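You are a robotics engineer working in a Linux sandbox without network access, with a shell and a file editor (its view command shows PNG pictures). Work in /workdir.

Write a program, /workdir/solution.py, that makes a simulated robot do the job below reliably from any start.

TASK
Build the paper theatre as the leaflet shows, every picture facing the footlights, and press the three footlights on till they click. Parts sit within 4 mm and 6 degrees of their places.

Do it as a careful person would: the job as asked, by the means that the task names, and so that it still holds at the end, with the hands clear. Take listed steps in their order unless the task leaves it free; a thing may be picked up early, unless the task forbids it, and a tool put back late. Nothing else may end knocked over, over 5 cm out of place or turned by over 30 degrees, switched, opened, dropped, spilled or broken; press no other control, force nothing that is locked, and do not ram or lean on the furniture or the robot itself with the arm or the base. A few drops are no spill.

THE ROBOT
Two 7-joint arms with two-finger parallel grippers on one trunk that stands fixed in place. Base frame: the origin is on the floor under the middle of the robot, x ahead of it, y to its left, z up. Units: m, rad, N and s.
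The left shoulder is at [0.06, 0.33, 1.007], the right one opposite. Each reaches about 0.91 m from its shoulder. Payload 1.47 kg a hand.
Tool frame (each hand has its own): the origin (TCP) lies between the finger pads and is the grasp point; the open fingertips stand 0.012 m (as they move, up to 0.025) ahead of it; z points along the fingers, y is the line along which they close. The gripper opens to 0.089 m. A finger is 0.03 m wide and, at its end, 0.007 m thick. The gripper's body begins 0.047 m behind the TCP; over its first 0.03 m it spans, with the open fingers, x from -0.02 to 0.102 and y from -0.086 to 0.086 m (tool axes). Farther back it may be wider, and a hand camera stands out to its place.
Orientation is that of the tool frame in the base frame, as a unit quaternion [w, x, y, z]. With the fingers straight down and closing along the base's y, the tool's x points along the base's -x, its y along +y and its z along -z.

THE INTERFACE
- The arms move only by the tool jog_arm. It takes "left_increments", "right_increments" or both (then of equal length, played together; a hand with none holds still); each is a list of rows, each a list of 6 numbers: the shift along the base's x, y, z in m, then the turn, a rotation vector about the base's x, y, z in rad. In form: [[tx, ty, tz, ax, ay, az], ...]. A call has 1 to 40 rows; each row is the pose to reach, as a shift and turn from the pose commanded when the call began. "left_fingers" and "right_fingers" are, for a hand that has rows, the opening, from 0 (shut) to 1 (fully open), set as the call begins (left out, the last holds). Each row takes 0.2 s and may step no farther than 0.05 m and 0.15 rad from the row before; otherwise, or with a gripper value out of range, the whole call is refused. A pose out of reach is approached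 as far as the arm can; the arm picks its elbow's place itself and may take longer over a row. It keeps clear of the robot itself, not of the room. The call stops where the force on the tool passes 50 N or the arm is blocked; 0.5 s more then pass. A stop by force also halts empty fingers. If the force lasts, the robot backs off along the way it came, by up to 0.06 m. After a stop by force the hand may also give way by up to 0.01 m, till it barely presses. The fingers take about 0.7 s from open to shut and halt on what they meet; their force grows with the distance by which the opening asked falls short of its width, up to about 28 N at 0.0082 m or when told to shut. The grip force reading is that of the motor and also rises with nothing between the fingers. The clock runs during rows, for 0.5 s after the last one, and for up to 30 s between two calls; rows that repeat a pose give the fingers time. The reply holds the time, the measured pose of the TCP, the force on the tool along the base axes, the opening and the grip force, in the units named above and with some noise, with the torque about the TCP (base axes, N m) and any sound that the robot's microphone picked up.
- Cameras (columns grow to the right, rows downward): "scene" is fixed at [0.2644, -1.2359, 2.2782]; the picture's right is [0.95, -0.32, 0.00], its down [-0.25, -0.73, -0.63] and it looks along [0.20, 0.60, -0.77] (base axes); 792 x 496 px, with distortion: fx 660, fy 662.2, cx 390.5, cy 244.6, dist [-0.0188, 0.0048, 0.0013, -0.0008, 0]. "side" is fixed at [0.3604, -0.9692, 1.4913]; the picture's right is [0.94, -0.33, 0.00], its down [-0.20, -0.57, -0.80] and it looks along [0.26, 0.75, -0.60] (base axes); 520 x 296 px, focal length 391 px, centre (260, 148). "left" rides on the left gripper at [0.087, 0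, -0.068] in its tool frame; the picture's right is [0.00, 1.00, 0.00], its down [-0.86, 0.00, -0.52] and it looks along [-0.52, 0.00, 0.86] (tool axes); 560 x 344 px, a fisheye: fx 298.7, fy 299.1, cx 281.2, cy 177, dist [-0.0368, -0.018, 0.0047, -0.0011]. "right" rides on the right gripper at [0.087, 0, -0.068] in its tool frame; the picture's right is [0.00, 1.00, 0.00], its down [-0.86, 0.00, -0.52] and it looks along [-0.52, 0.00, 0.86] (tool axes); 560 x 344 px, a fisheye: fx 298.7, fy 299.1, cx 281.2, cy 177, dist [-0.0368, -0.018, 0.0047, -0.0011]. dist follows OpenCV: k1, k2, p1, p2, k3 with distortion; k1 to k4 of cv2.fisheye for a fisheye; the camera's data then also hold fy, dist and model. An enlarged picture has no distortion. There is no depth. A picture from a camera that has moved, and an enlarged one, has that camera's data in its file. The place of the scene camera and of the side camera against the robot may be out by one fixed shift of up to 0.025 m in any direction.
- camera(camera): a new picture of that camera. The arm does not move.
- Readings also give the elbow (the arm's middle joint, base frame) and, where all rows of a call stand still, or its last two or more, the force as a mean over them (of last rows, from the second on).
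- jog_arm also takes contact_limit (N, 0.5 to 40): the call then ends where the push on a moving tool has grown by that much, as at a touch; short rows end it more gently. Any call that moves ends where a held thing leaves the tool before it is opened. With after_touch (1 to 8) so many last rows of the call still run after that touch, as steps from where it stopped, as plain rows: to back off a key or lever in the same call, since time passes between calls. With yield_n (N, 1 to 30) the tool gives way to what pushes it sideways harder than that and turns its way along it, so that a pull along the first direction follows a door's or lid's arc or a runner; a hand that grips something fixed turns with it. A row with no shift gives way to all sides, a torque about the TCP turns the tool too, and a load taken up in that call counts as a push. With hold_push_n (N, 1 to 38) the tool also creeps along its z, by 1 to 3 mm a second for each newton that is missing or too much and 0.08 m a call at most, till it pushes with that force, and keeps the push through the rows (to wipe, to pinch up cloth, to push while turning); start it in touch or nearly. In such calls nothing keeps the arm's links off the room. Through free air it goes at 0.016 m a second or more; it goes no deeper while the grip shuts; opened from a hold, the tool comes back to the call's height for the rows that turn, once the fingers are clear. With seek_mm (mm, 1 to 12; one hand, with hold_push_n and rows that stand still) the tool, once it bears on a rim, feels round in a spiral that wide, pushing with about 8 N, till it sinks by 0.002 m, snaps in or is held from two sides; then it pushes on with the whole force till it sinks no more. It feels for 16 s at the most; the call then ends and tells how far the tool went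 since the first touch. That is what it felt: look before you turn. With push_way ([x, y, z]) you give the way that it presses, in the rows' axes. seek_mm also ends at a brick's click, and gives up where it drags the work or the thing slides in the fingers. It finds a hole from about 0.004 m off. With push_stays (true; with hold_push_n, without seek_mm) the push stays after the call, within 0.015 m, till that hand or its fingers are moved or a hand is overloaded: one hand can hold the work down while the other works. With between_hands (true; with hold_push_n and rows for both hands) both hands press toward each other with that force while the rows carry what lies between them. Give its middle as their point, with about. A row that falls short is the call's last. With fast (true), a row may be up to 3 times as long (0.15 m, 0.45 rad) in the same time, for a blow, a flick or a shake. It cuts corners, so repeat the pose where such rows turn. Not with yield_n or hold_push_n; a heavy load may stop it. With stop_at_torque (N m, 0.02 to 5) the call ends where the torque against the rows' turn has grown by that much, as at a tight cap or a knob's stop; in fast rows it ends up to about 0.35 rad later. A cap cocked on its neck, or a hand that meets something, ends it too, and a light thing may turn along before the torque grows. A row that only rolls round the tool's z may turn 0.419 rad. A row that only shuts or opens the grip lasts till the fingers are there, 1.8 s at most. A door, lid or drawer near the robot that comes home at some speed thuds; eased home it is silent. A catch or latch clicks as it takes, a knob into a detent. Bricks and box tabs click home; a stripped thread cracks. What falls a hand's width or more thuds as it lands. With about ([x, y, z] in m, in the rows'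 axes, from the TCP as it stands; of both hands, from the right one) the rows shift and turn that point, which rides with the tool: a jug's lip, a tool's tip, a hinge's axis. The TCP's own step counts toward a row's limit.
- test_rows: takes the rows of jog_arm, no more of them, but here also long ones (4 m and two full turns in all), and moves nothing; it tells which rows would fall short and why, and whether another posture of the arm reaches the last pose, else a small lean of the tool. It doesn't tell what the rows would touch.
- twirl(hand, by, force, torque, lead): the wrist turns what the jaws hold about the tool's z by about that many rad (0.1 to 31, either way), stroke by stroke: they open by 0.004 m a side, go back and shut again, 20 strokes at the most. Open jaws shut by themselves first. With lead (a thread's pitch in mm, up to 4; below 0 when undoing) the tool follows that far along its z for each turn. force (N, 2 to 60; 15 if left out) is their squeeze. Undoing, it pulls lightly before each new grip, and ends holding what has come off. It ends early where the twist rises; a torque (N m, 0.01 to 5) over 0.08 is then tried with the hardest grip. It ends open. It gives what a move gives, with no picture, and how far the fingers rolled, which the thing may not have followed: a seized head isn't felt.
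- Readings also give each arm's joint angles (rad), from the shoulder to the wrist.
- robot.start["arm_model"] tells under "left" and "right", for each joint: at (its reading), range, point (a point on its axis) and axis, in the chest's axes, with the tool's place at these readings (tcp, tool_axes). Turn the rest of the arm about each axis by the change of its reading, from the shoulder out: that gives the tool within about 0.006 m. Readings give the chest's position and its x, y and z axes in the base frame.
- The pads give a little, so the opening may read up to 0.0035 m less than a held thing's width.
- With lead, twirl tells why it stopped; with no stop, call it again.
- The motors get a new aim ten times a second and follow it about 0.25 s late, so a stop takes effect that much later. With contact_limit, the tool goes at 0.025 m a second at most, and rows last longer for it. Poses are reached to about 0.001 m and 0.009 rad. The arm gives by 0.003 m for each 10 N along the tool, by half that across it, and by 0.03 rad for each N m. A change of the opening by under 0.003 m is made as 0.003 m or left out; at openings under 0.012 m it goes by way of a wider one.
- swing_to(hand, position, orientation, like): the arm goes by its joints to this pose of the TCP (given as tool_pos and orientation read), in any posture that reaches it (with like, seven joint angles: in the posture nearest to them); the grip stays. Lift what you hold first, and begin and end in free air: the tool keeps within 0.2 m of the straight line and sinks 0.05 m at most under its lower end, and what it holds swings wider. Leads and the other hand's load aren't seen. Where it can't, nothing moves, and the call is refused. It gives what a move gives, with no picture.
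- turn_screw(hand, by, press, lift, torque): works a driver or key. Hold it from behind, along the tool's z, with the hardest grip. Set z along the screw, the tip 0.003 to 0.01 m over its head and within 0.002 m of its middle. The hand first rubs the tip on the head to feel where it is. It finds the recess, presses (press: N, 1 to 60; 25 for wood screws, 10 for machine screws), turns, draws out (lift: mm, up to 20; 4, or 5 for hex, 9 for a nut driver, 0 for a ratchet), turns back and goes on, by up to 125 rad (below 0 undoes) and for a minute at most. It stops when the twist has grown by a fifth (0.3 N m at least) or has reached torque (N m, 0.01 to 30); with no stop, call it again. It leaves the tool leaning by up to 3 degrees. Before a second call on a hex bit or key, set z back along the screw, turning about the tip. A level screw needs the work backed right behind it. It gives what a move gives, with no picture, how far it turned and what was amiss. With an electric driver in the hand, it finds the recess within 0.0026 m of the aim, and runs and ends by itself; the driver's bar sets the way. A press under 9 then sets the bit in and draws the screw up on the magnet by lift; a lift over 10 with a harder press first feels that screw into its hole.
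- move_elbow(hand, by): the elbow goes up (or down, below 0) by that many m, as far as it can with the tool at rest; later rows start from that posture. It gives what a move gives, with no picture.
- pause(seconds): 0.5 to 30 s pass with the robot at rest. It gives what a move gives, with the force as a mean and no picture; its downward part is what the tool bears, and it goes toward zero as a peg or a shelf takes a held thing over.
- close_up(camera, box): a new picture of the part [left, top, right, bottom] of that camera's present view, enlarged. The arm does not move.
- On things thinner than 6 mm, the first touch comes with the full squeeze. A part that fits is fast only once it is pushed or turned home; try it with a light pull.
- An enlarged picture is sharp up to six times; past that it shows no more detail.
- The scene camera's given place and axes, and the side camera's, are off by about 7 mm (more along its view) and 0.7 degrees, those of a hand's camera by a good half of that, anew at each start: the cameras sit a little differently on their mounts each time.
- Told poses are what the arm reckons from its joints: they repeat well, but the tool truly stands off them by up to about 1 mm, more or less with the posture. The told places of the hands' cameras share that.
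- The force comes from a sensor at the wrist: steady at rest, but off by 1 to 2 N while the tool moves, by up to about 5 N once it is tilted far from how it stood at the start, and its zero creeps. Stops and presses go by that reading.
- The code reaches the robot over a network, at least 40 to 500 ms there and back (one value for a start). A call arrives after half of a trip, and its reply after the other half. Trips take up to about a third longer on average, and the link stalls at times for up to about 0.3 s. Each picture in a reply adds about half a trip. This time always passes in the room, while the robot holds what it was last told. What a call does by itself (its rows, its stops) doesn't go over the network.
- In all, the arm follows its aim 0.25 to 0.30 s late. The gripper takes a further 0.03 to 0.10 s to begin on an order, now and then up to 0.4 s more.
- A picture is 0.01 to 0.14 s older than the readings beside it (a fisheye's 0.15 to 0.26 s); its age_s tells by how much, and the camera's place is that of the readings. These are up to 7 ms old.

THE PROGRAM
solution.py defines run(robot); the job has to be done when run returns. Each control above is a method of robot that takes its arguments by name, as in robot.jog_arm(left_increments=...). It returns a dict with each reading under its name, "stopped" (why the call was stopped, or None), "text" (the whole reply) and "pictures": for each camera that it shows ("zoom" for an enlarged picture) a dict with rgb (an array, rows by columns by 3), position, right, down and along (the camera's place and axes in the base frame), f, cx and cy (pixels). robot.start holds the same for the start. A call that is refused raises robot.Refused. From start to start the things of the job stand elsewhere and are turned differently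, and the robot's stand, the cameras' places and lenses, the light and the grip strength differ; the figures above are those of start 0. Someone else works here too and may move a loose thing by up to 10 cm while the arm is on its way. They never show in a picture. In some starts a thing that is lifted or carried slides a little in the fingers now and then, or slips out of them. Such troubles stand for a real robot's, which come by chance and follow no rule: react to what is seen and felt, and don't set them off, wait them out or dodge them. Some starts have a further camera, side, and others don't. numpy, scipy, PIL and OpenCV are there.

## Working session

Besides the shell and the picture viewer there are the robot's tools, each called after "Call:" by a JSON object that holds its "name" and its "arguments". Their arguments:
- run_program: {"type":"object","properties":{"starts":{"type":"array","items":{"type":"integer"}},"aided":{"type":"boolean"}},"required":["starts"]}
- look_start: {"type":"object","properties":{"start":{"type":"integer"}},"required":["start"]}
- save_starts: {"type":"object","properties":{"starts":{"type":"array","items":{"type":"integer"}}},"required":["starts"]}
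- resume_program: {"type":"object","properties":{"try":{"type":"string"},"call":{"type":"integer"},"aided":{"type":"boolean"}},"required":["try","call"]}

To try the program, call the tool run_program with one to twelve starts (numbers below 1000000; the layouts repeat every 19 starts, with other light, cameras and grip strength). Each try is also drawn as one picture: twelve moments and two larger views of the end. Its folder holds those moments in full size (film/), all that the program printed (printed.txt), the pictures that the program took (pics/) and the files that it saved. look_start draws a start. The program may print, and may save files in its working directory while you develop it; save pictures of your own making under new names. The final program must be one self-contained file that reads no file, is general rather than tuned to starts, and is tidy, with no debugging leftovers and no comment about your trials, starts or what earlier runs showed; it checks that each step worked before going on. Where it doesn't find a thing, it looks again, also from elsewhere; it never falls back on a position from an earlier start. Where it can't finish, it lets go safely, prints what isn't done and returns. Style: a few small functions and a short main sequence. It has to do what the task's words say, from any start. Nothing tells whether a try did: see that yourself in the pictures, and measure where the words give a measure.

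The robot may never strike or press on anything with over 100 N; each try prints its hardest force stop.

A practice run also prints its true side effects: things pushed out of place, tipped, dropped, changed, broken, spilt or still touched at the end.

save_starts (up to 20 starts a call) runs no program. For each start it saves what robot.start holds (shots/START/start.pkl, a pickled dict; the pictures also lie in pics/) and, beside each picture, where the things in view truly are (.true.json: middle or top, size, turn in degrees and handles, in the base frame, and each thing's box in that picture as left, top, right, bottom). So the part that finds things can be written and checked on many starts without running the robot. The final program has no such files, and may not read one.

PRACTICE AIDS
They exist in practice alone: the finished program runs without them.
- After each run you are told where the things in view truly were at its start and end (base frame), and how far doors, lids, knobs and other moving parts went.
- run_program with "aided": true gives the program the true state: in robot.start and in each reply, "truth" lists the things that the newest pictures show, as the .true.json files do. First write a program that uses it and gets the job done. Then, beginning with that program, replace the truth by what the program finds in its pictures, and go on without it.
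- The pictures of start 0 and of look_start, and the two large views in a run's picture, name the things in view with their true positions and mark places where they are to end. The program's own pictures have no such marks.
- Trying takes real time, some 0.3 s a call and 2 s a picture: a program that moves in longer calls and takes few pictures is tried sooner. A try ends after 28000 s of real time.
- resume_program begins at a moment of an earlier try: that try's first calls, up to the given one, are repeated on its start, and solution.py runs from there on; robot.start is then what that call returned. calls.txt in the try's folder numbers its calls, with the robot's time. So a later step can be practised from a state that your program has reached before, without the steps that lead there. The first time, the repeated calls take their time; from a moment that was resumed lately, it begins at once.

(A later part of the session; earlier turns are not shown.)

View /workdir/v/a.png

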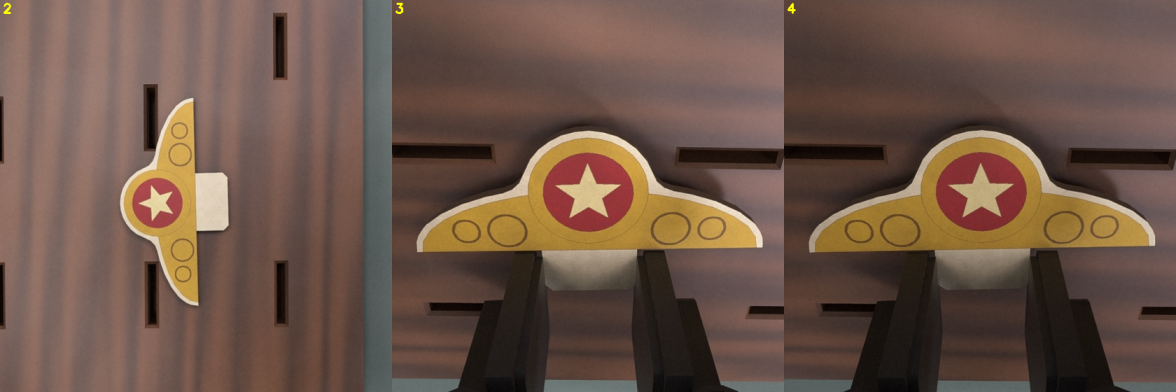

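```bash
cd /workdir && ls && ls src && cat mk.sh ed.py dev.py tab.py lg.sh && wc src/*
```

```text
__pycache__
all.txt
cal11.pkl
design.py
dev.py
e.py
ed.py
faces.pkl
ik.py
lg.sh
mk.sh
pics
runs
shapes.py
shots
solution.py
src
start0
tab.py
v
x1.py
xlib.py
10_head.py
20_art.py
30_see.py
40_hand.py
50_job.py
90_debug.py
vis0.py
#!/bin/bash
# mk.sh [job file] : development build; "mk.sh final" leaves out the hooks
cd /workdir
if [ "$1" = final ]; then cat src/[1-8]0_*.py > solution.py
else cat src/[1-8]0_*.py $1 src/90_debug.py > solution.py; fi
python3 -m py_compile solution.py && wc -l solution.py
def sub(f,*pairs):
    import glob
    f=glob.glob('/workdir/src/%s*'%f)[0]; s=open(f).read()
    for a,b in zip(pairs[::2],pairs[1::2]):
        assert a in s,a
        s=s.replace(a,b)
    open(f,'w').write(s)
def between(f,a,b,new):
    import glob
    f=glob.glob('/workdir/src/%s*'%f)[0]; s=open(f).read(); i=s.index(a); j=s.index(b,i) if b else len(s)
    open(f,'w').write(s[:i]+new+s[j:])
import numpy as np, cv2, json, pickle
def proj(p,P):
    P=np.asarray(P,float); d=P-np.array(p['position']); x,y,z=d@np.array(p['right']),d@np.array(p['down']),d@np.array(p['along'])
    fy=p.get('fy',p['f']); m=p.get('model')
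    if m=='fisheye':
        r=np.hypot(x,y)+1e-12; th=np.arctan2(r,z); k=p['dist']
        t=th*(1+k[0]*th**2+k[1]*th**4+k[2]*th**6+k[3]*th**8); a,b=t*x/r,t*y/r
    else:
        a,b=x/z,y/z
        if m=='radial':
            k=p['dist']; r2=a*a+b*b; s=1+k[0]*r2+k[1]*r2**2+k[4]*r2**3
            a,b=a*s+2*k[2]*a*b+k[3]*(r2+2*a*a), b*s+k[2]*(r2+2*b*b)+2*k[3]*a*b
    return np.stack([p['cx']+p['f']*a,p['cy']+fy*b],-1)
def load(path):
    p=json.load(open(path[:-4]+'.json')); p['rgb']=cv2.imread(path)[:,:,::-1].copy()
    for k in ('position','right','down','along'): p[k]=np.array(p[k])
    return p
def ortho(p,O,ex,ey,w,h,res):
    u,v=np.meshgrid(np.arange(w),np.arange(h))
    P=np.array(O)+res*(u[...,None]*np.array(ex)+v[...,None]*np.array(ey))
    q=proj(p,P).astype(np.float32)
    return cv2.remap(p['rgb'],q[...,0],q[...,1],cv2.INTER_CUBIC)
def save(name,im): cv2.imwrite(name,im[:,:,::-1] if im.ndim==3 else im)
def tile(ims,n):
    h=max(i.shape[0] for i in ims);w=max(i.shape[1] for i in ims)
    W=np.zeros((h*((len(ims)+n-1)//n),w*n,3),np.uint8)
    for k,i in enumerate(ims):
        if i.ndim==2:i=np.dstack([i]*3)
        W[k//n*h:k//n*h+i.shape[0],k%n*w:k%n*w+i.shape[1]]=i
    return W
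def pk(run,name):
    import glob
    return pickle.load(open(glob.glob(f'/workdir/runs/{run:03d}_*/{name}.pkl')[0],'rb'))
import glob, types
def sol():
    m=types.ModuleType('sol'); import sys; sys.modules['sol']=m
    exec(''.join(open(f).read() for f in sorted(glob.glob('/workdir/src/[1-8]0_*.py'))),m.__dict__); return m
S=sol()
def V(run,start,n):
    d=pickle.load(open(glob.glob(f'/workdir/runs/{run:03d}_*t{start}/v{n}.pkl')[0],'rb'))
    d['picture']['rgb']=cv2.imdecode(d['picture']['rgb'],1); v=S.View(d['picture'],d['camera']); v.d=d; v.id=n; return v
def show(run,start,ns,cols=3,k=1):
    ims=[]
    for n in ns:
        im=V(run,start,n).picture['rgb'].copy(); cv2.putText(im,str(n),(4,18),0,0.6,(255,255,0),2); ims.append(cv2.resize(im,None,fx=k,fy=k,interpolation=cv2.INTER_AREA))
    save('/workdir/v/a.png',tile(ims,cols))
r6=lambda m:None if m is None else np.round(S.six(m),2).tolist()
def rect(v,place,xs,ys,k,gain=2,tick=10):
    x,y=np.meshgrid(np.arange(xs[0],xs[1],1/k),np.arange(ys[1],ys[0],-1/k))
    im=np.nan_to_num(v.colours(S.apply(place,np.dstack([x,y,0*x]))))
    im=np.clip(im*gain,0,255).astype(np.uint8).copy()
    for a in range(int(np.ceil(xs[0]/tick))*tick,xs[1],tick):
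        X=int((a-xs[0])*k); cv2.line(im,(X,0),(X,8),(0,255,255)); cv2.putText(im,str(a),(X-10,20),0,0.4,(0,255,255))
    for a in range(int(np.ceil(ys[0]/5))*5,ys[1],5):
        Y=int((ys[1]-a)*k); cv2.line(im,(0,Y),(8,Y),(0,255,255)); cv2.putText(im,str(a),(10,Y+4),0,0.4,(0,255,255))
    return im
import sys,glob,re
# only what is unusual; -a shows all
A='-a' in sys.argv; args=[a for a in sys.argv[1:] if a!='-a']
for d in sorted(glob.glob('/workdir/runs/%03d_*'%int(args[0]))):
    s=d.split('start')[-1]
    if len(args)>1 and s not in args[1:]: continue
    print('\n--- %s (L%d)'%(s,int(s)%19),end=''); part='setup'; shown=None; ins=0
    def out(t):
        global shown
        if shown!=part: print('\n  %s:'%part,end=''); shown=part
        print(' '+t,end='')
    for l in open(d+'/log.txt'):
        k=l.split(' ')[0]; m=re.search(r'\[.*\]',l); x=eval(m[0]) if m and k in('OWN','HELD','IN','SEATED','GRIP','PORTAL') else None
        if k=='=====': part=l[6:-1]; ins=0
        elif k=='OWN' and not x: out('own None')
        elif k in('HELD','SEATED'):
            sc=float(l.split(' [')[0].split()[-1]); lim=3 if k=='HELD' else 1.6
            if A or sc<0.56 or max(map(abs,x[:3]))>lim or abs(x[4])>lim: out('%s %.2f %.1f,%.1f,%.1f r%.1f'%(k[0],sc,*x[:3],x[4]))
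        elif k=='GRIP' and max(map(abs,x[:3]))>2: out('GRIP %.1f,%.1f,%.1f'%tuple(x[:3]))
        elif k=='IN':
            ins+=1
            if A or ins>2 or ins==2 and x[2]>2: out('IN %.1f,%.1f,%.1f'%tuple(x[:3]))
        elif k=='PORTAL': out('PORTAL %.1f,%.1f r%.1f'%(x[0],x[1],x[5]) if x else 'PORTAL None')
        elif k=='LEAN' and (A or max(abs(float(a)) for a in re.findall(r'-?\d+\.\d+(?:e-\d+)?',l))>1.1): out('LEAN '+' '.join('%.2f'%float(a) for a in re.findall(r'-?\d+\.\d+(?:e-\d+)?',l)))
        elif k in('PRINT','NOTE'): out('! '+l[len(k)+1:-1][:150])
        elif k=='real': out(l.strip())
        elif 'match' in l and 'find' in l and 'guesses' in l and part!='setup': out('FIND')
        elif 'TEXT' in l and re.search('left the tool|passed its|thud|other arm|crack',l): out('<'+l.strip()[5:110]+'>')
print()
#!/bin/bash
# lg.sh run [pattern]
for d in /workdir/runs/$(printf %03d $1)_*; do echo "--- $(basename $d)"; grep -h "${2:-STAGE\|^HELD\|^IN \|^SEATED\|Trouble\|Error\|^real}" $d/log.txt | cut -c1-${3:-150}; done
   64   296  2071 src/10_head.py
  197  1498 10819 src/20_art.py
  126   862  6394 src/30_see.py
  137   718  6295 src/40_hand.py
  362  1912 17274 src/50_job.py
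   66   486  4044 src/90_debug.py
   60   477  3080 src/vis0.py
 1012  6249 49977 total
```

```bash
cd /workdir && cat src/10_head.py && cut -c1-200 src/20_art.py
```

```text
"""Build the paper theatre as its leaflet shows.

The hand cameras are calibrated on the stage, the racks are drawn within reach and the stage is
turned to face the robot. Then the parts go in, in the leaflet's order: one hand carries a part by
its faces while the camera of the other measures how it hangs and checks that it is seated.

Lengths are in mm and angles in degrees. A pose is a 4 x 4 matrix. In the frame of every piece of
the kit x points to the audience's right, y away from the audience and z up.
"""
import cv2
import numpy as np
from numpy.linalg import inv, norm
from scipy.optimize import least_squares, linear_sum_assignment
from scipy.spatial.transform import Rotation


# ---------------------------------------------------------------------------------------- geometry

def pose(x=0.0, y=0.0, z=0.0, rx=0.0, ry=0.0, rz=0.0):
    matrix = np.eye(4)
    matrix[:3, :3] = Rotation.from_rotvec([rx, ry, rz], degrees=True).as_matrix()
    matrix[:3, 3] = x, y, z
    return matrix


def six(matrix):
    """The six numbers from which pose() makes this matrix."""
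    return np.r_[matrix[:3, 3], Rotation.from_matrix(matrix[:3, :3]).as_rotvec(degrees=True)]


def apply(matrix, points):
    return np.asarray(points, float) @ matrix[:3, :3].T + matrix[:3, 3]


def unit(vector):
    return np.asarray(vector, float) / norm(vector)


def yaw(matrix):
    return np.degrees(np.arctan2(matrix[1, 0], matrix[0, 0]))


def apart(a, b, point=(0, 0, 0)):
    """How far two poses are from each other: the distance at a point of theirs, and the angle."""
    return norm(apply(a, point) - apply(b, point)), norm(six(inv(a) @ b)[3:])


def blend(a, b, share):
    return a @ pose(*six(inv(a) @ b) * share)


def turned(matrix, pivot, turn):
    """The pose after a turn (a rotation vector in the base frame) about a point."""
    return pose(*pivot, *turn) @ pose(*-np.asarray(pivot)) @ matrix


def at_height(matrix, z):
    return pose(z=z - matrix[2, 3]) @ matrix


def box(x, y, z):
    return np.array([(a, b, c) for a in x for b in y for c in z], float)


# ----------------------------------------------------------------------------------------- the kit

LONG_SLOTS = [(0, 68), (0, 95)]  # the backdrop's, in the stage and in the rack
FINGERTIP = 24.6  # how far the shut fingers reach beyond the tool's origin

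COLOURS = dict(card=(172, 158, 132), leaf=(70, 92, 46), fir=(38, 68, 46), bark=(86, 54, 34),
               rust=(146, 78, 30), gold=(156, 118, 42), red=(126, 34, 36), blue=(56, 76, 104),
               grey=(116, 110, 106), night=(32, 42, 76), hill=(52, 72, 70), white=(215, 210, 200),
               table=(100, 125, 113), beech=(212, 160, 98), walnut=(104, 76, 66),
               birch=(226, 202, 160), slot=(50, 32, 18))

# Each picture is a list of "colour x,z x,z ..." shapes, painted in turn; the first is the outline.
# Two pairs are an ellipse (middle, radii). A "*" adds the mirror image of the points before it.
PICTURES = {
    "backdrop": """night 88,0 88,124 *; blue 88,0 88,84 *; hill 88,0 88,50 *; fir 88,0 88,33 *;
        card 19.5,98 12,12""",
    "pine": """card 20,0 17,9 22,16 19,26 20,33 17,43 18,49 14,64 11,77 1,114 *; bark 3,5 3,20 *;
        leaf 19,0 14,5 5,7 *; fir 3,18 21,17 13,33 19,33 12,49 17,49 10,63 13,63 8,76 10,76 0,112 *""",
    "oak": """card -20,0 21,0 19,6 1,11 -1,17 -1,52 13,71 22,74 27,84 22,107 12,112 -5,113 -16,109
        -20,99 -22,80 -20,71 -14,66 -13,14; bark -16,4 -12,17 -13,68 -3,68 -3,60 8,73 12,73 -3,53
        -3,17 1,6; leaf 19,0 14,5 5,7 *; rust -6,80 15,13; gold -5,99 14,13; rust 13,85 13,12;
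        rust 11,100 11,10""",
    "pillar": """card -16,0 16,0 16,20 13,25 17,41 15,53 24,82 31,123 7,123 7,130 4,132 -4,132 -7,130
        -7,123 -16,123; red 10,19 10,123 29,123 22,82 13,52 16,40; gold 15,0 15,18 *;
        gold 15,113 15,123 *""",
    "cottage": """card -23,0 23,0 23,25 29,30 19,48 19,58 10,58 7,53 -16,53 -29,30 -23,25;
        red 27,30 15,51 *; bark 11,51 17,48 17,57 11,57; blue 5,0 5,21 *; gold -14,17 4,5;
        gold 14,17 4,5""",
    "deer": """card -23,0 23,0 18,9 17,22 20,35 14,39 -5,40 -9,46 -4,58 -8,65 -22,65 -25,46 -18,37
        -16,9; leaf 22,0 16,5 5,7 *; rust 1,29 17,8; rust -15,32 -16,45 -10,47 -6,35; rust -16,47 7,4;
        rust -13,4 -11,24 -4,24 -4,4 -7,4 -8,22 -10,4; rust 7,4 7,24 14,24 16,4 13,4 11,22 10,4""",
    "fern": """card 21,0 18,8 23,25 15,33 1,35 *; leaf 19,0 10,7 17,13 22,25 19,25 8,14 13,31 10,32
        3,16 2,33 *""",
    "fox": """card -20,0 20,0 14,9 14,24 20,29 12,35 10,42 -1,42 -4,30 -9,26 -16,30 -19,24 -16,8;
        leaf 18,0 14,5 5,7 *; rust 2,14 9,12; rust -10,14 7,10; rust -1,25 0,41 4,35 8,41 10,34 19,29
        8,25; card 6,18 3,7; card -14,24 3,3""",
    "toadstool": """card 16,0 12,9 15,18 14,25 8,31 1,33 *; leaf 15,0 11,5 4,7 *; card 3,2 3,18 *;
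        red 14,18 12,25 7,30 1,32 *""",
    "hare": """card -17,0 17,0 15,15 8,21 2,24 1,40 -10,40 -12,28 -15,21 -12,12; leaf 15,0 11,5 4,7 *;
        grey 3,11 10,8; grey -7,20 6,5; grey -7,31 2,7; grey -2,31 2,7""",
    "crest": """gold 43,0 38,8 26,14 16,17 13,24 8,29 1,31 *; red 0,15 10,10;
        card 0,11 4,9 3,14 7,17 2,18 0,22 *""",
    "footlight": "birch 0,0 10,10; gold 0,0 7.5,7.5; white 0,0.3 5.7,5.7",
}


class Sprite:
    """A flat picture of a thing, to be sought in the cameras' pictures."""

    def __init__(self, shapes, cell, plane, weights=(1, 1, 1)):
        self.cell, self.plane, self.weights = cell, plane, np.float32(weights)
        corners = np.vstack([points for _, points in shapes])
        self.low, self.high = corners.min(0), corners.max(0)
        self.size = np.ceil((self.high - self.low) / cell).astype(int)
        canvas = np.zeros((*4 * self.size[::-1], 4), np.uint8)
        for colour, points in shapes:
            pixels = np.round(((points - self.low) * 4 / cell - 0.5) * 16).astype(np.int32)
            cv2.fillPoly(canvas, [pixels], COLOURS[colour] + (255,), shift=4)
        small = cv2.resize(canvas, tuple(self.size), interpolation=cv2.INTER_AREA)
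        self.rgb, self.mask = small[..., :3].astype(np.float32), small[..., 3] == 255

    def grid(self, margin=0):
        """The middles of the cells in the thing's frame, with so many more cells all round."""
        x, y = np.meshgrid(*[np.arange(-margin, n + margin) + 0.5 for n in self.size])
        return apply(self.plane, self.cell * np.dstack([x, y, 0 * x]) + (*self.low, 0))


def shapes_of(text, mirrored=False):
    shapes = []
    for shape in text.split(";"):
        colour, *words = shape.split()
        points = np.array([word.split(",") for word in words if word != "*"], float)
        if words[-1] == "*":
            points = np.vstack([points, points[::-1] * (-1, 1)])
        elif len(points) == 2:
            angles = np.radians(np.arange(0, 360, 15))
            points = points[0] + points[1] * np.c_[np.cos(angles), np.sin(angles)]
        shapes.append((colour, points * (-1 if mirrored else 1, 1)))
    return shapes


def rectangle(x, y, width, depth):
    return (x, y) + np.array([(-1, -1), (1, -1), (1, 1), (-1, 1)]) * (width / 2, depth / 2)


def edges_of(corners, z):
    """Points along a level outline, each followed by the direction to the left of the outline."""
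    rows = []
    for a, b in zip(corners, np.roll(corners, -1, 0)):
        count = int(norm(b - a) / 4) + 1
        x, y = unit(b - a)
        rows += [(*a + (b - a) * (i + 0.5) / count, z, -y, x, 0) for i in range(count)]
    return np.array(rows)


class Board:
    """A block with slots; its frame lies in the middle of its top."""

    def __init__(self, name, colour, size, slots, full=False, tint=(1, -0.5, 0), ground="table"):
        self.name, self.size, self.slots = name, np.array(size), slots
        self.tint = tint  # the mix of red, green and blue in which its top stands out
        self.corners = np.c_[rectangle(0, 0, *size), np.zeros(4)]
        self.holes = {slot: rectangle(*slot, 90.8 if slot in LONG_SLOTS else 24.8, 3.4)
                      for slot in slots if not full}
        shapes = [(ground, rectangle(0, 0, *self.size + 44)), (colour, rectangle(0, 0, *size))]
        self.sprite = Sprite(shapes + [("slot", hole) for hole in self.holes.values()], 3, pose())
        self.outline = edges_of(self.corners[:, :2], 0)
        if full:  # the tall cards hide its back
            self.sprite.mask &= self.sprite.grid()[..., 1] < 70
            self.outline = self.outline[self.outline[:, 1] < 110]
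        self.place = None

    def edges(self):
        return np.vstack([self.outline, *[edges_of(hole[::-1], -1.2) for hole in self.holes.values()]])


class Card:
    """A cut-out; its frame lies where its tab begins."""
    width, depth = 3, 14  # its thickness, and how far it goes in

    def __init__(self, name, hand, slot, fingertip, lean, pitch=0.0):
        self.name, self.hand, self.slot = name, hand, slot
        self.sprite = Sprite(self.shapes(), 0.5, pose(y=-self.width / 2, rx=90))
        self.height, self.tip = self.sprite.high[1], fingertip[1]
        self.grip = pose(fingertip[0], 0, self.tip, ry=lean) @ from_above(hand)
        self.tilt = pose(z=-2, rx=pitch) @ pose(z=2)  # how it is held as it goes in
        self.drop = max(0, 12 - 23 / max(pitch, 1))  # how far a pitched card slides by itself

    def shapes(self):
        tab = 45 if self.slot in LONG_SLOTS else 12
        text = f"card {tab - 2},-14 {tab},-12 {tab},0 *;" + PICTURES[self.name.split()[-1]]
        return shapes_of(text, self.name.startswith("right"))


class Beam(Card):
    """The beam is carried like a card; its frame lies in its underside."""
    width, depth = 16, 9

    def shapes(self):
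        x = np.linspace(-113, 113, 161)
        swags = np.c_[x, 15.3 - 9.9 * np.abs(np.sin(np.pi * x / 22.6))]
        dots = "".join(f"; card {22.6 * k + 11.3},13.5 1.5,1.5" for k in range(-5, 5))
        bands = "red 114,0 114,20 *; gold 113,1.4 113,2.9 *; gold 113,17.1 113,18.6 *"
        return shapes_of(bands + dots) + [("gold", np.vstack([swags + (0, 0.6), swags[::-1] - (0, 0.6)]))]


def from_above(hand):
    """The tool with its shut fingertips at the origin, closing along y, its camera inward."""
    return pose(z=FINGERTIP) @ (pose(rx=180) if hand == "left" else pose(ry=180))


class Footlight:
    """It is held by the fingers' lower corners, from the front, so that the hand stays clear of the
    beam and its camera looks straight down on it."""
    hand, width, height, tip = "right", 15, 21, 7
    grip = pose(z=tip, rz=-90) @ pose(ry=52) @ pose(-10.5, 0, -4) @ from_above(hand)
    sprite = Sprite(shapes_of(PICTURES["footlight"]), 0.3, pose(z=10), weights=(0, 1, 0))

    def __init__(self, name, x):
        self.name, self.source, self.slot = name, (x, -88), (x, -68)


def unpack():
    """The stage, each hand's rack, and the cards in the leaflet's order."""
    stage = Board("stage", "beech", (230, 164), [
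        (0, 68), (-60, 42), (-5, 42), (60, 42), (-72, 16), (26, 16), (72, 16), (-60, -10),
        (-14, -10), (60, -10), (-94, -36), (-38, -36), (30, -36), (94, -36)])
    racks = {
        "left": Board("dark rack", "walnut", (250, 240), [
            (0, 95), (-75, 35), (-5, 35), (75, 35), (-75, -30), (0, -30), (75, -30), (-75, -85),
            (30, -85)], full=True, tint=(1, -1.3, 0)),
        "right": Board("pale rack", "birch", (250, 240), [
            (-65, 95), (10, 95), (80, 95), (-70, -30), (0, -30), (70, -30)], full=True)}
    # Each grip leans so that the hand passes the card's neighbours in the rack and on the stage.
    cards = [Card("backdrop", "left", (0, 68), (0, 108), -40, pitch=-0.7),
             Card("cottage", "right", (-5, 42), (8, 47), 0, pitch=12),
             Card("left pine", "left", (-60, 42), (0, 90), -20),
             Card("right pine", "right", (60, 42), (0, 90), -15),
             Card("deer", "left", (26, 16), (-10, 50), -20, pitch=4.5),
             Card("right oak", "left", (72, 16), (0, 98), -42),
             Card("left oak", "right", (-72, 16), (0, 96), 0),
             Card("fox", "left", (-14, -10), (4, 29), -10),
             Card("left fern", "left", (-60, -10), (-8, 22), -47, pitch=3),
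             Card("right fern", "right", (60, -10), (8, 22), 45, pitch=3),
             Card("toadstool", "right", (-38, -36), (0, 20), 15),
             Card("hare", "left", (30, -36), (-1, 26), -22),
             Card("left pillar", "left", (-94, -36), (3, 108), -20),
             Card("right pillar", "right", (94, -36), (-3, 108), 0),
             Beam("beam", "right", (0, -36, 123), (0, 5), 0),
             Card("crest", "left", (0, -36, 143), (0, 17), -30),
             Footlight("left footlight", -55),
             Footlight("middle footlight", 0),
             Footlight("right footlight", 55)]
    beam = Board("beam", "red", (228, 16), [(0, 0)], tint=(1, -1.3, 0), ground="birch")
    return stage, racks, beam, cards
```

```bash
cd /workdir && cat src/30_see.py src/40_hand.py
```

```text
# ------------------------------------------------------------------------------------------ seeing

CAMERA = pose(87, 0, -68, ry=-31.15) @ pose(rz=90)  # a hand's camera in its tool frame, as told
FINGER_SIDE = pose(x=15, ry=90)  # the plane of the fingers' sides that face the camera
FINGER_EDGES = np.array(  # their outer edges and ends in that plane, when they are wide open
    [row for s in (-1, 1) for k in np.linspace(0, 1, 6)
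     for row in ((-8 * k, 51.9 * s, 0, 0, -s, 0), (-9.9, (47.5 + 2.5 * k) * s, 0, 1, 0, 0))])


class View:
    """A picture and the pose of the camera that took it."""

    def __init__(self, picture, camera):
        self.picture, self.camera = picture, camera
        self.rgb = cv2.GaussianBlur(picture["rgb"].astype(np.float32), (0, 0), 0.7)

    def pixels(self, points):
        lens = self.picture
        local = apply(inv(self.camera), points)
        across, depth = local[..., :2], local[..., 2:]
        scale = 1 / np.maximum(depth, 1)
        if lens.get("model") == "fisheye":
            radius = norm(across, axis=-1, keepdims=True) + 1e-9
            angle = np.arctan2(radius, depth)
            scale = angle * np.polyval([*lens["dist"][::-1], 1], angle ** 2) / radius
        focal = lens["f"], lens.get("fy", lens["f"])
        return across * scale * focal + (lens["cx"] - 0.5, lens["cy"] - 0.5)

    def colours(self, points):
        """The colours seen at a grid of points; NaN where they lie outside the picture."""
        pixels = self.pixels(points).astype(np.float32)
        return cv2.remap(self.rgb, pixels, None, cv2.INTER_LINEAR, borderValue=(np.nan,) * 3)


def features(rgb):
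    """What pictures are compared by: red against the table's green, yellow against blue, light."""
    red, green, blue = np.log(np.moveaxis(rgb, -1, 0) + 20)
    return np.dstack([0.5 * np.tanh((red - green + 0.05) / 0.15), green - blue, (red + green) / 2])


def match(view, sprite, places, span, mask=True):
    """The best score and place of a sprite, shifted in its plane by up to span from the places."""
    margin = int(span / sprite.cell)
    grid, mask = sprite.grid(margin), (sprite.mask & mask).astype(np.uint8)
    sought, best = features(sprite.rgb) * sprite.weights, (-1.0, places[0])
    for place in places:
        seen = view.colours(apply(place, grid))
        seen[np.isnan(seen).any(2)] = COLOURS["grey"]
        scores = cv2.matchTemplate(features(seen) * sprite.weights, sought, cv2.TM_CCOEFF_NORMED, mask=mask)
        _, score, _, at = cv2.minMaxLoc(np.where(np.abs(scores) < 1, scores, 0))
        if score > best[0]:
            shift = sprite.plane[:3, :2] @ (np.subtract(at, margin) * sprite.cell)
            best = score, place @ pose(*shift)
    return best


def locate(view, sprite, place, span, roll, mask=True):
    """The score and place of an upright sprite within a shift of span and that roll of the place."""
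    for step, span in ((roll / 4, span), (roll / 20, 2)):
        score, place = match(view, sprite, [place @ pose(ry=step * k) for k in range(-4, 5)], span, mask)
    return score, place


def edge_hits(view, edges, tint, place, reach):
    """The edge points that show within reach of this place: the points, their pixels, and the
    factors that turn a miss in pixels into mm across the edge."""
    points, inward = edges[:, :3], edges[:, 3:]
    along = np.cross(inward, (0, 0, 1))
    offsets = np.arange(-reach - 0.6, reach + 0.61, 0.15)
    lines = points[:, None] + offsets[:, None] * inward[:, None]
    seen = np.mean([view.colours(apply(place, lines + k * along[:, None])) for k in (-1, 0, 1)], 0)
    shade = seen @ tint
    rise = np.nan_to_num(shade[:, 8:] - shade[:, :-8])
    peak, rows = rise[:, 1:-1].argmax(1) + 1, np.arange(len(edges))
    before, top, after = (rise[rows, peak + k] for k in (-1, 0, 1))
    sharp = (top > before) & (top > after) & (top > 1.5 + 0.1 * np.abs(shade[rows, peak + 8]))
    offset = offsets[peak + 4] + 0.075 * (before - after) / np.minimum(before - 2 * top + after, -1e-6)
    found = (points + offset[:, None] * inward)[sharp]
    pixels = view.pixels(apply(place, found))
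    normal = (view.pixels(apply(place, found + along[sharp])) - pixels)[:, ::-1] * (1, -1)
    per_mm = ((view.pixels(apply(place, found + inward[sharp])) - pixels) * normal).sum(1)
    return edges[sharp], pixels, normal / per_mm[:, None]


def misses(view, place, hits):
    edges, pixels, factors = hits
    return ((view.pixels(apply(place, edges[:, :3])) - pixels) * factors).sum(1)


def fit(view, board, place, free=(0, 1, 5)):
    """The board's place refined on its edges, or None if they are not near there. free names those
    of the six numbers of a pose that may change."""
    basis = np.eye(6)[list(free)]
    for reach in (12, 5, 2, 1):
        hits = edge_hits(view, board.edges(), board.tint, place, reach)
        if len(hits[0]) < 25:
            return None
        step = least_squares(lambda x: misses(view, place @ pose(*x @ basis), hits),
                             np.zeros(len(free)), loss="cauchy", f_scale=reach / 6)
        place = place @ pose(*step.x @ basis)
    enough = np.abs(hits[0][np.abs(step.fun) < 0.8, 3:5]).sum(0) >= board.size[::-1] / 10
    return place if enough.all() else None


def solve_mount(sightings, stage):
    """A camera's pose on its mount and the stage's place, from pairs of a view and the place that
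    the stage seemed to have in it. The open fingers, seen in each view, steady the result."""
    guess = pose(*sightings[0][1][:3, 3], rz=yaw(sightings[0][1]))
    marks = [(view, edge_hits(view, stage.edges(), stage.tint, place, 1), None)
             for view, place in sightings]

    def all_misses(x):
        back, place = inv(pose(*x[:6])), guess @ pose(*x[6:9], rz=x[9])
        return np.concatenate([
            misses(view, view.camera @ back @ inv(view.camera) @ place, hits) if fixed is None
            else 2 * misses(view, view.camera @ back @ fixed, hits) for view, hits, fixed in marks])

    x = least_squares(all_misses, np.zeros(10)).x
    fixed = inv(CAMERA) @ FINGER_SIDE
    for view, _ in sightings:
        place = view.camera @ inv(pose(*x[:6])) @ fixed
        marks.append((view, edge_hits(view, FINGER_EDGES, (-1, -1, -1), place, 2), fixed))
    x = least_squares(all_misses, x, loss="soft_l1", f_scale=0.4).x
    return pose(*x[:6]), guess @ pose(*x[6:9], rz=x[9])


# ------------------------------------------------------------------------------------------ moving

REACH = 640  # the most that an arm is stretched, from shoulder to wrist
NUDGES = [(0, 0), (0, 1.5), (0, -1.5), (2.5, 0), (-2.5, 0)]


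class Trouble(Exception):
    """A step that did not work."""


class Hand:
    def __init__(self, robot, name):
        self.robot, self.name, self.side = robot, name, 1 if name == "left" else -1
        self.shoulder = 1000 * np.add(robot.start["arm_model"][name]["point"][0],
                                      robot.start["chest position"])
        self.mount = pose()  # the camera's true pose against its told one
        self.read(robot.start)

    def read(self, reply):
        w, *xyz = reply[f"{self.name}_orientation"]
        turn = Rotation.from_quat([*xyz, w]).as_rotvec(degrees=True)
        self.tool = pose(*np.multiply(reply[f"{self.name}_tool_pos"], 1000), *turn)
        self.gap = 1000 * reply[f"{self.name}_grip_width"]
        self.reply = reply

    def excess(self, tool):
        """By how much a pose of the tool lies out of reach."""
        x, y, z = apply(inv(tool), self.shoulder)
        return np.hypot(np.hypot(x, y) - 76, z + 247) - REACH

    def within_reach(self, place, grip):
        """The tool's pose for a held thing's place, leaning to the shoulder as far as it has to."""
        tool, pivot = place @ grip, place[:3, 3]
        axis = unit(np.cross(apply(tool, (0, 0, -247)) - pivot, self.shoulder - pivot))
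        for _ in range(12):
            if self.excess(tool) > 0.1:
                tool = turned(tool, pivot, axis * min(self.excess(tool) / 7, 6))
        return tool

    def steps(self, a, b, grip, step):
        start, end = self.within_reach(a, grip), self.within_reach(b, grip)
        distance, angle = apart(start, end)
        if distance <= step and angle <= min(step / 2, 7):
            return [end]
        middle = blend(a, b, 0.5)
        return self.steps(a, middle, grip, step) + self.steps(middle, b, grip, step)

    def rows(self, tools):
        rows = [[*(tool - self.tool)[:3, 3] / 1000, *np.radians(six(tool @ inv(self.tool))[3:])]
                for tool in tools]
        return {f"{self.name}_increments": np.round(rows, 6).tolist()}

    def play(self, tools, gap=None, **options):
        """Run through poses of the tool, one a row; False if the arm was stopped on the way."""
        if gap is not None:
            options[f"{self.name}_fingers"] = gap / 89
        for first in range(0, len(tools), 40):
            self.read(self.robot.jog_arm(**self.rows(tools[first:first + 40]), **options))
            if self.reply["stopped"]:
                return False
        return True

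    def move(self, places, grip, step=42, **options):
        """Take a frame through the places in straight lines; grip is the tool's pose in it."""
        tools = []
        for a, b in zip([self.tool @ inv(grip), *places], places):
            tools += self.steps(a, b, grip, step)
            tools.append(tools[-1])
        free = self.play(tools, **options)
        if "out of reach" in self.reply["text"] and apart(self.tool, tools[-1])[0] > 4:
            raise Trouble(f"the {self.name} arm did not reach its aim")
        if not free and "contact_limit" not in options:
            raise Trouble(self.reply["stopped"])
        return free

    def rest(self):
        self.read(self.robot.pause(seconds=0.5))

    def fingers(self, gap):
        self.play([self.tool] * 2, gap)

    def holds(self, width):
        return -2 < self.gap - width < 1.5

    def insert(self, seat, grip, depth):
        """Lower a held part into its seat. Where it bears on the rim, try a little to the side."""
        for nudge in NUDGES:
            self.move([seat @ pose(*nudge, depth + 4)], grip, step=10)
            for _ in range(2):
                self.move([seat @ pose(*nudge)], grip, step=4, contact_limit=7)
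                height = (inv(seat) @ self.tool @ inv(grip))[2, 3]
                log('IN', r6(inv(seat) @ self.tool @ inv(grip)))
                if height < 2:
                    return True
            if height < depth - 5:
                return True
        return False

    def settle(self, seat, grip):
        """Bring a part that is in its seat exactly over it, so that it does not lean."""
        for _ in range(4):
            x, y, z = (inv(seat) @ self.tool @ inv(grip))[:3, 3]
            if abs(y) < 0.5:
                return
            self.move([seat @ pose(x, 0, z)], grip)

    def park(self):
        """Swing to a place before the shoulder, the elbow up and the wrist free to turn outward."""
        tool = pose(360, 450 * self.side, 1070, rz=70 * self.side) @ pose(ry=180)
        x, y, z, w = Rotation.from_matrix(tool[:3, :3]).as_quat()
        self.read(self.robot.swing_to(hand=self.name, position=(tool[:3, 3] / 1000).tolist(),
                                      orientation=[w, x, y, z], like=[0, -0.6, 0, 2.3, 0, 1.4, -2.3]))

    def aim(self, point, distance, heading, slant, **options):
        """Point the camera at a point. It looks toward heading, counted outward from straight
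        ahead, and by slant off straight down."""
        place = pose(*point, rz=self.side * heading) @ pose(ry=180 - slant) @ pose(rz=90)
        self.move([place], pose(z=-distance) @ inv(CAMERA), **options)

    def look(self, points=None):
        """A new view from this hand's camera, enlarged on the points if any are given."""
        if points is None:
            picture = self.robot.camera(camera=self.name)["pictures"][self.name]
        else:
            wide = self.robot.start["pictures"][self.name]
            pixels = View(wide, self.tool @ CAMERA @ self.mount).pixels(points)
            size = np.array(wide["rgb"].shape[1::-1])
            low = np.clip(pixels.min(0) - 12, 0, size - 40)
            high = np.clip(pixels.max(0) + 12, low + 40, size)
            part = [int(value) for value in (*low, *high)]
            picture = self.robot.close_up(camera=self.name, box=part)["pictures"]["zoom"]
        told = self.tool @ CAMERA
        axes = np.c_[picture["right"], picture["down"], picture["along"]]
        told[:3, :3] = Rotation.from_matrix(axes).as_matrix()
        return View(picture, told @ self.mount)
```

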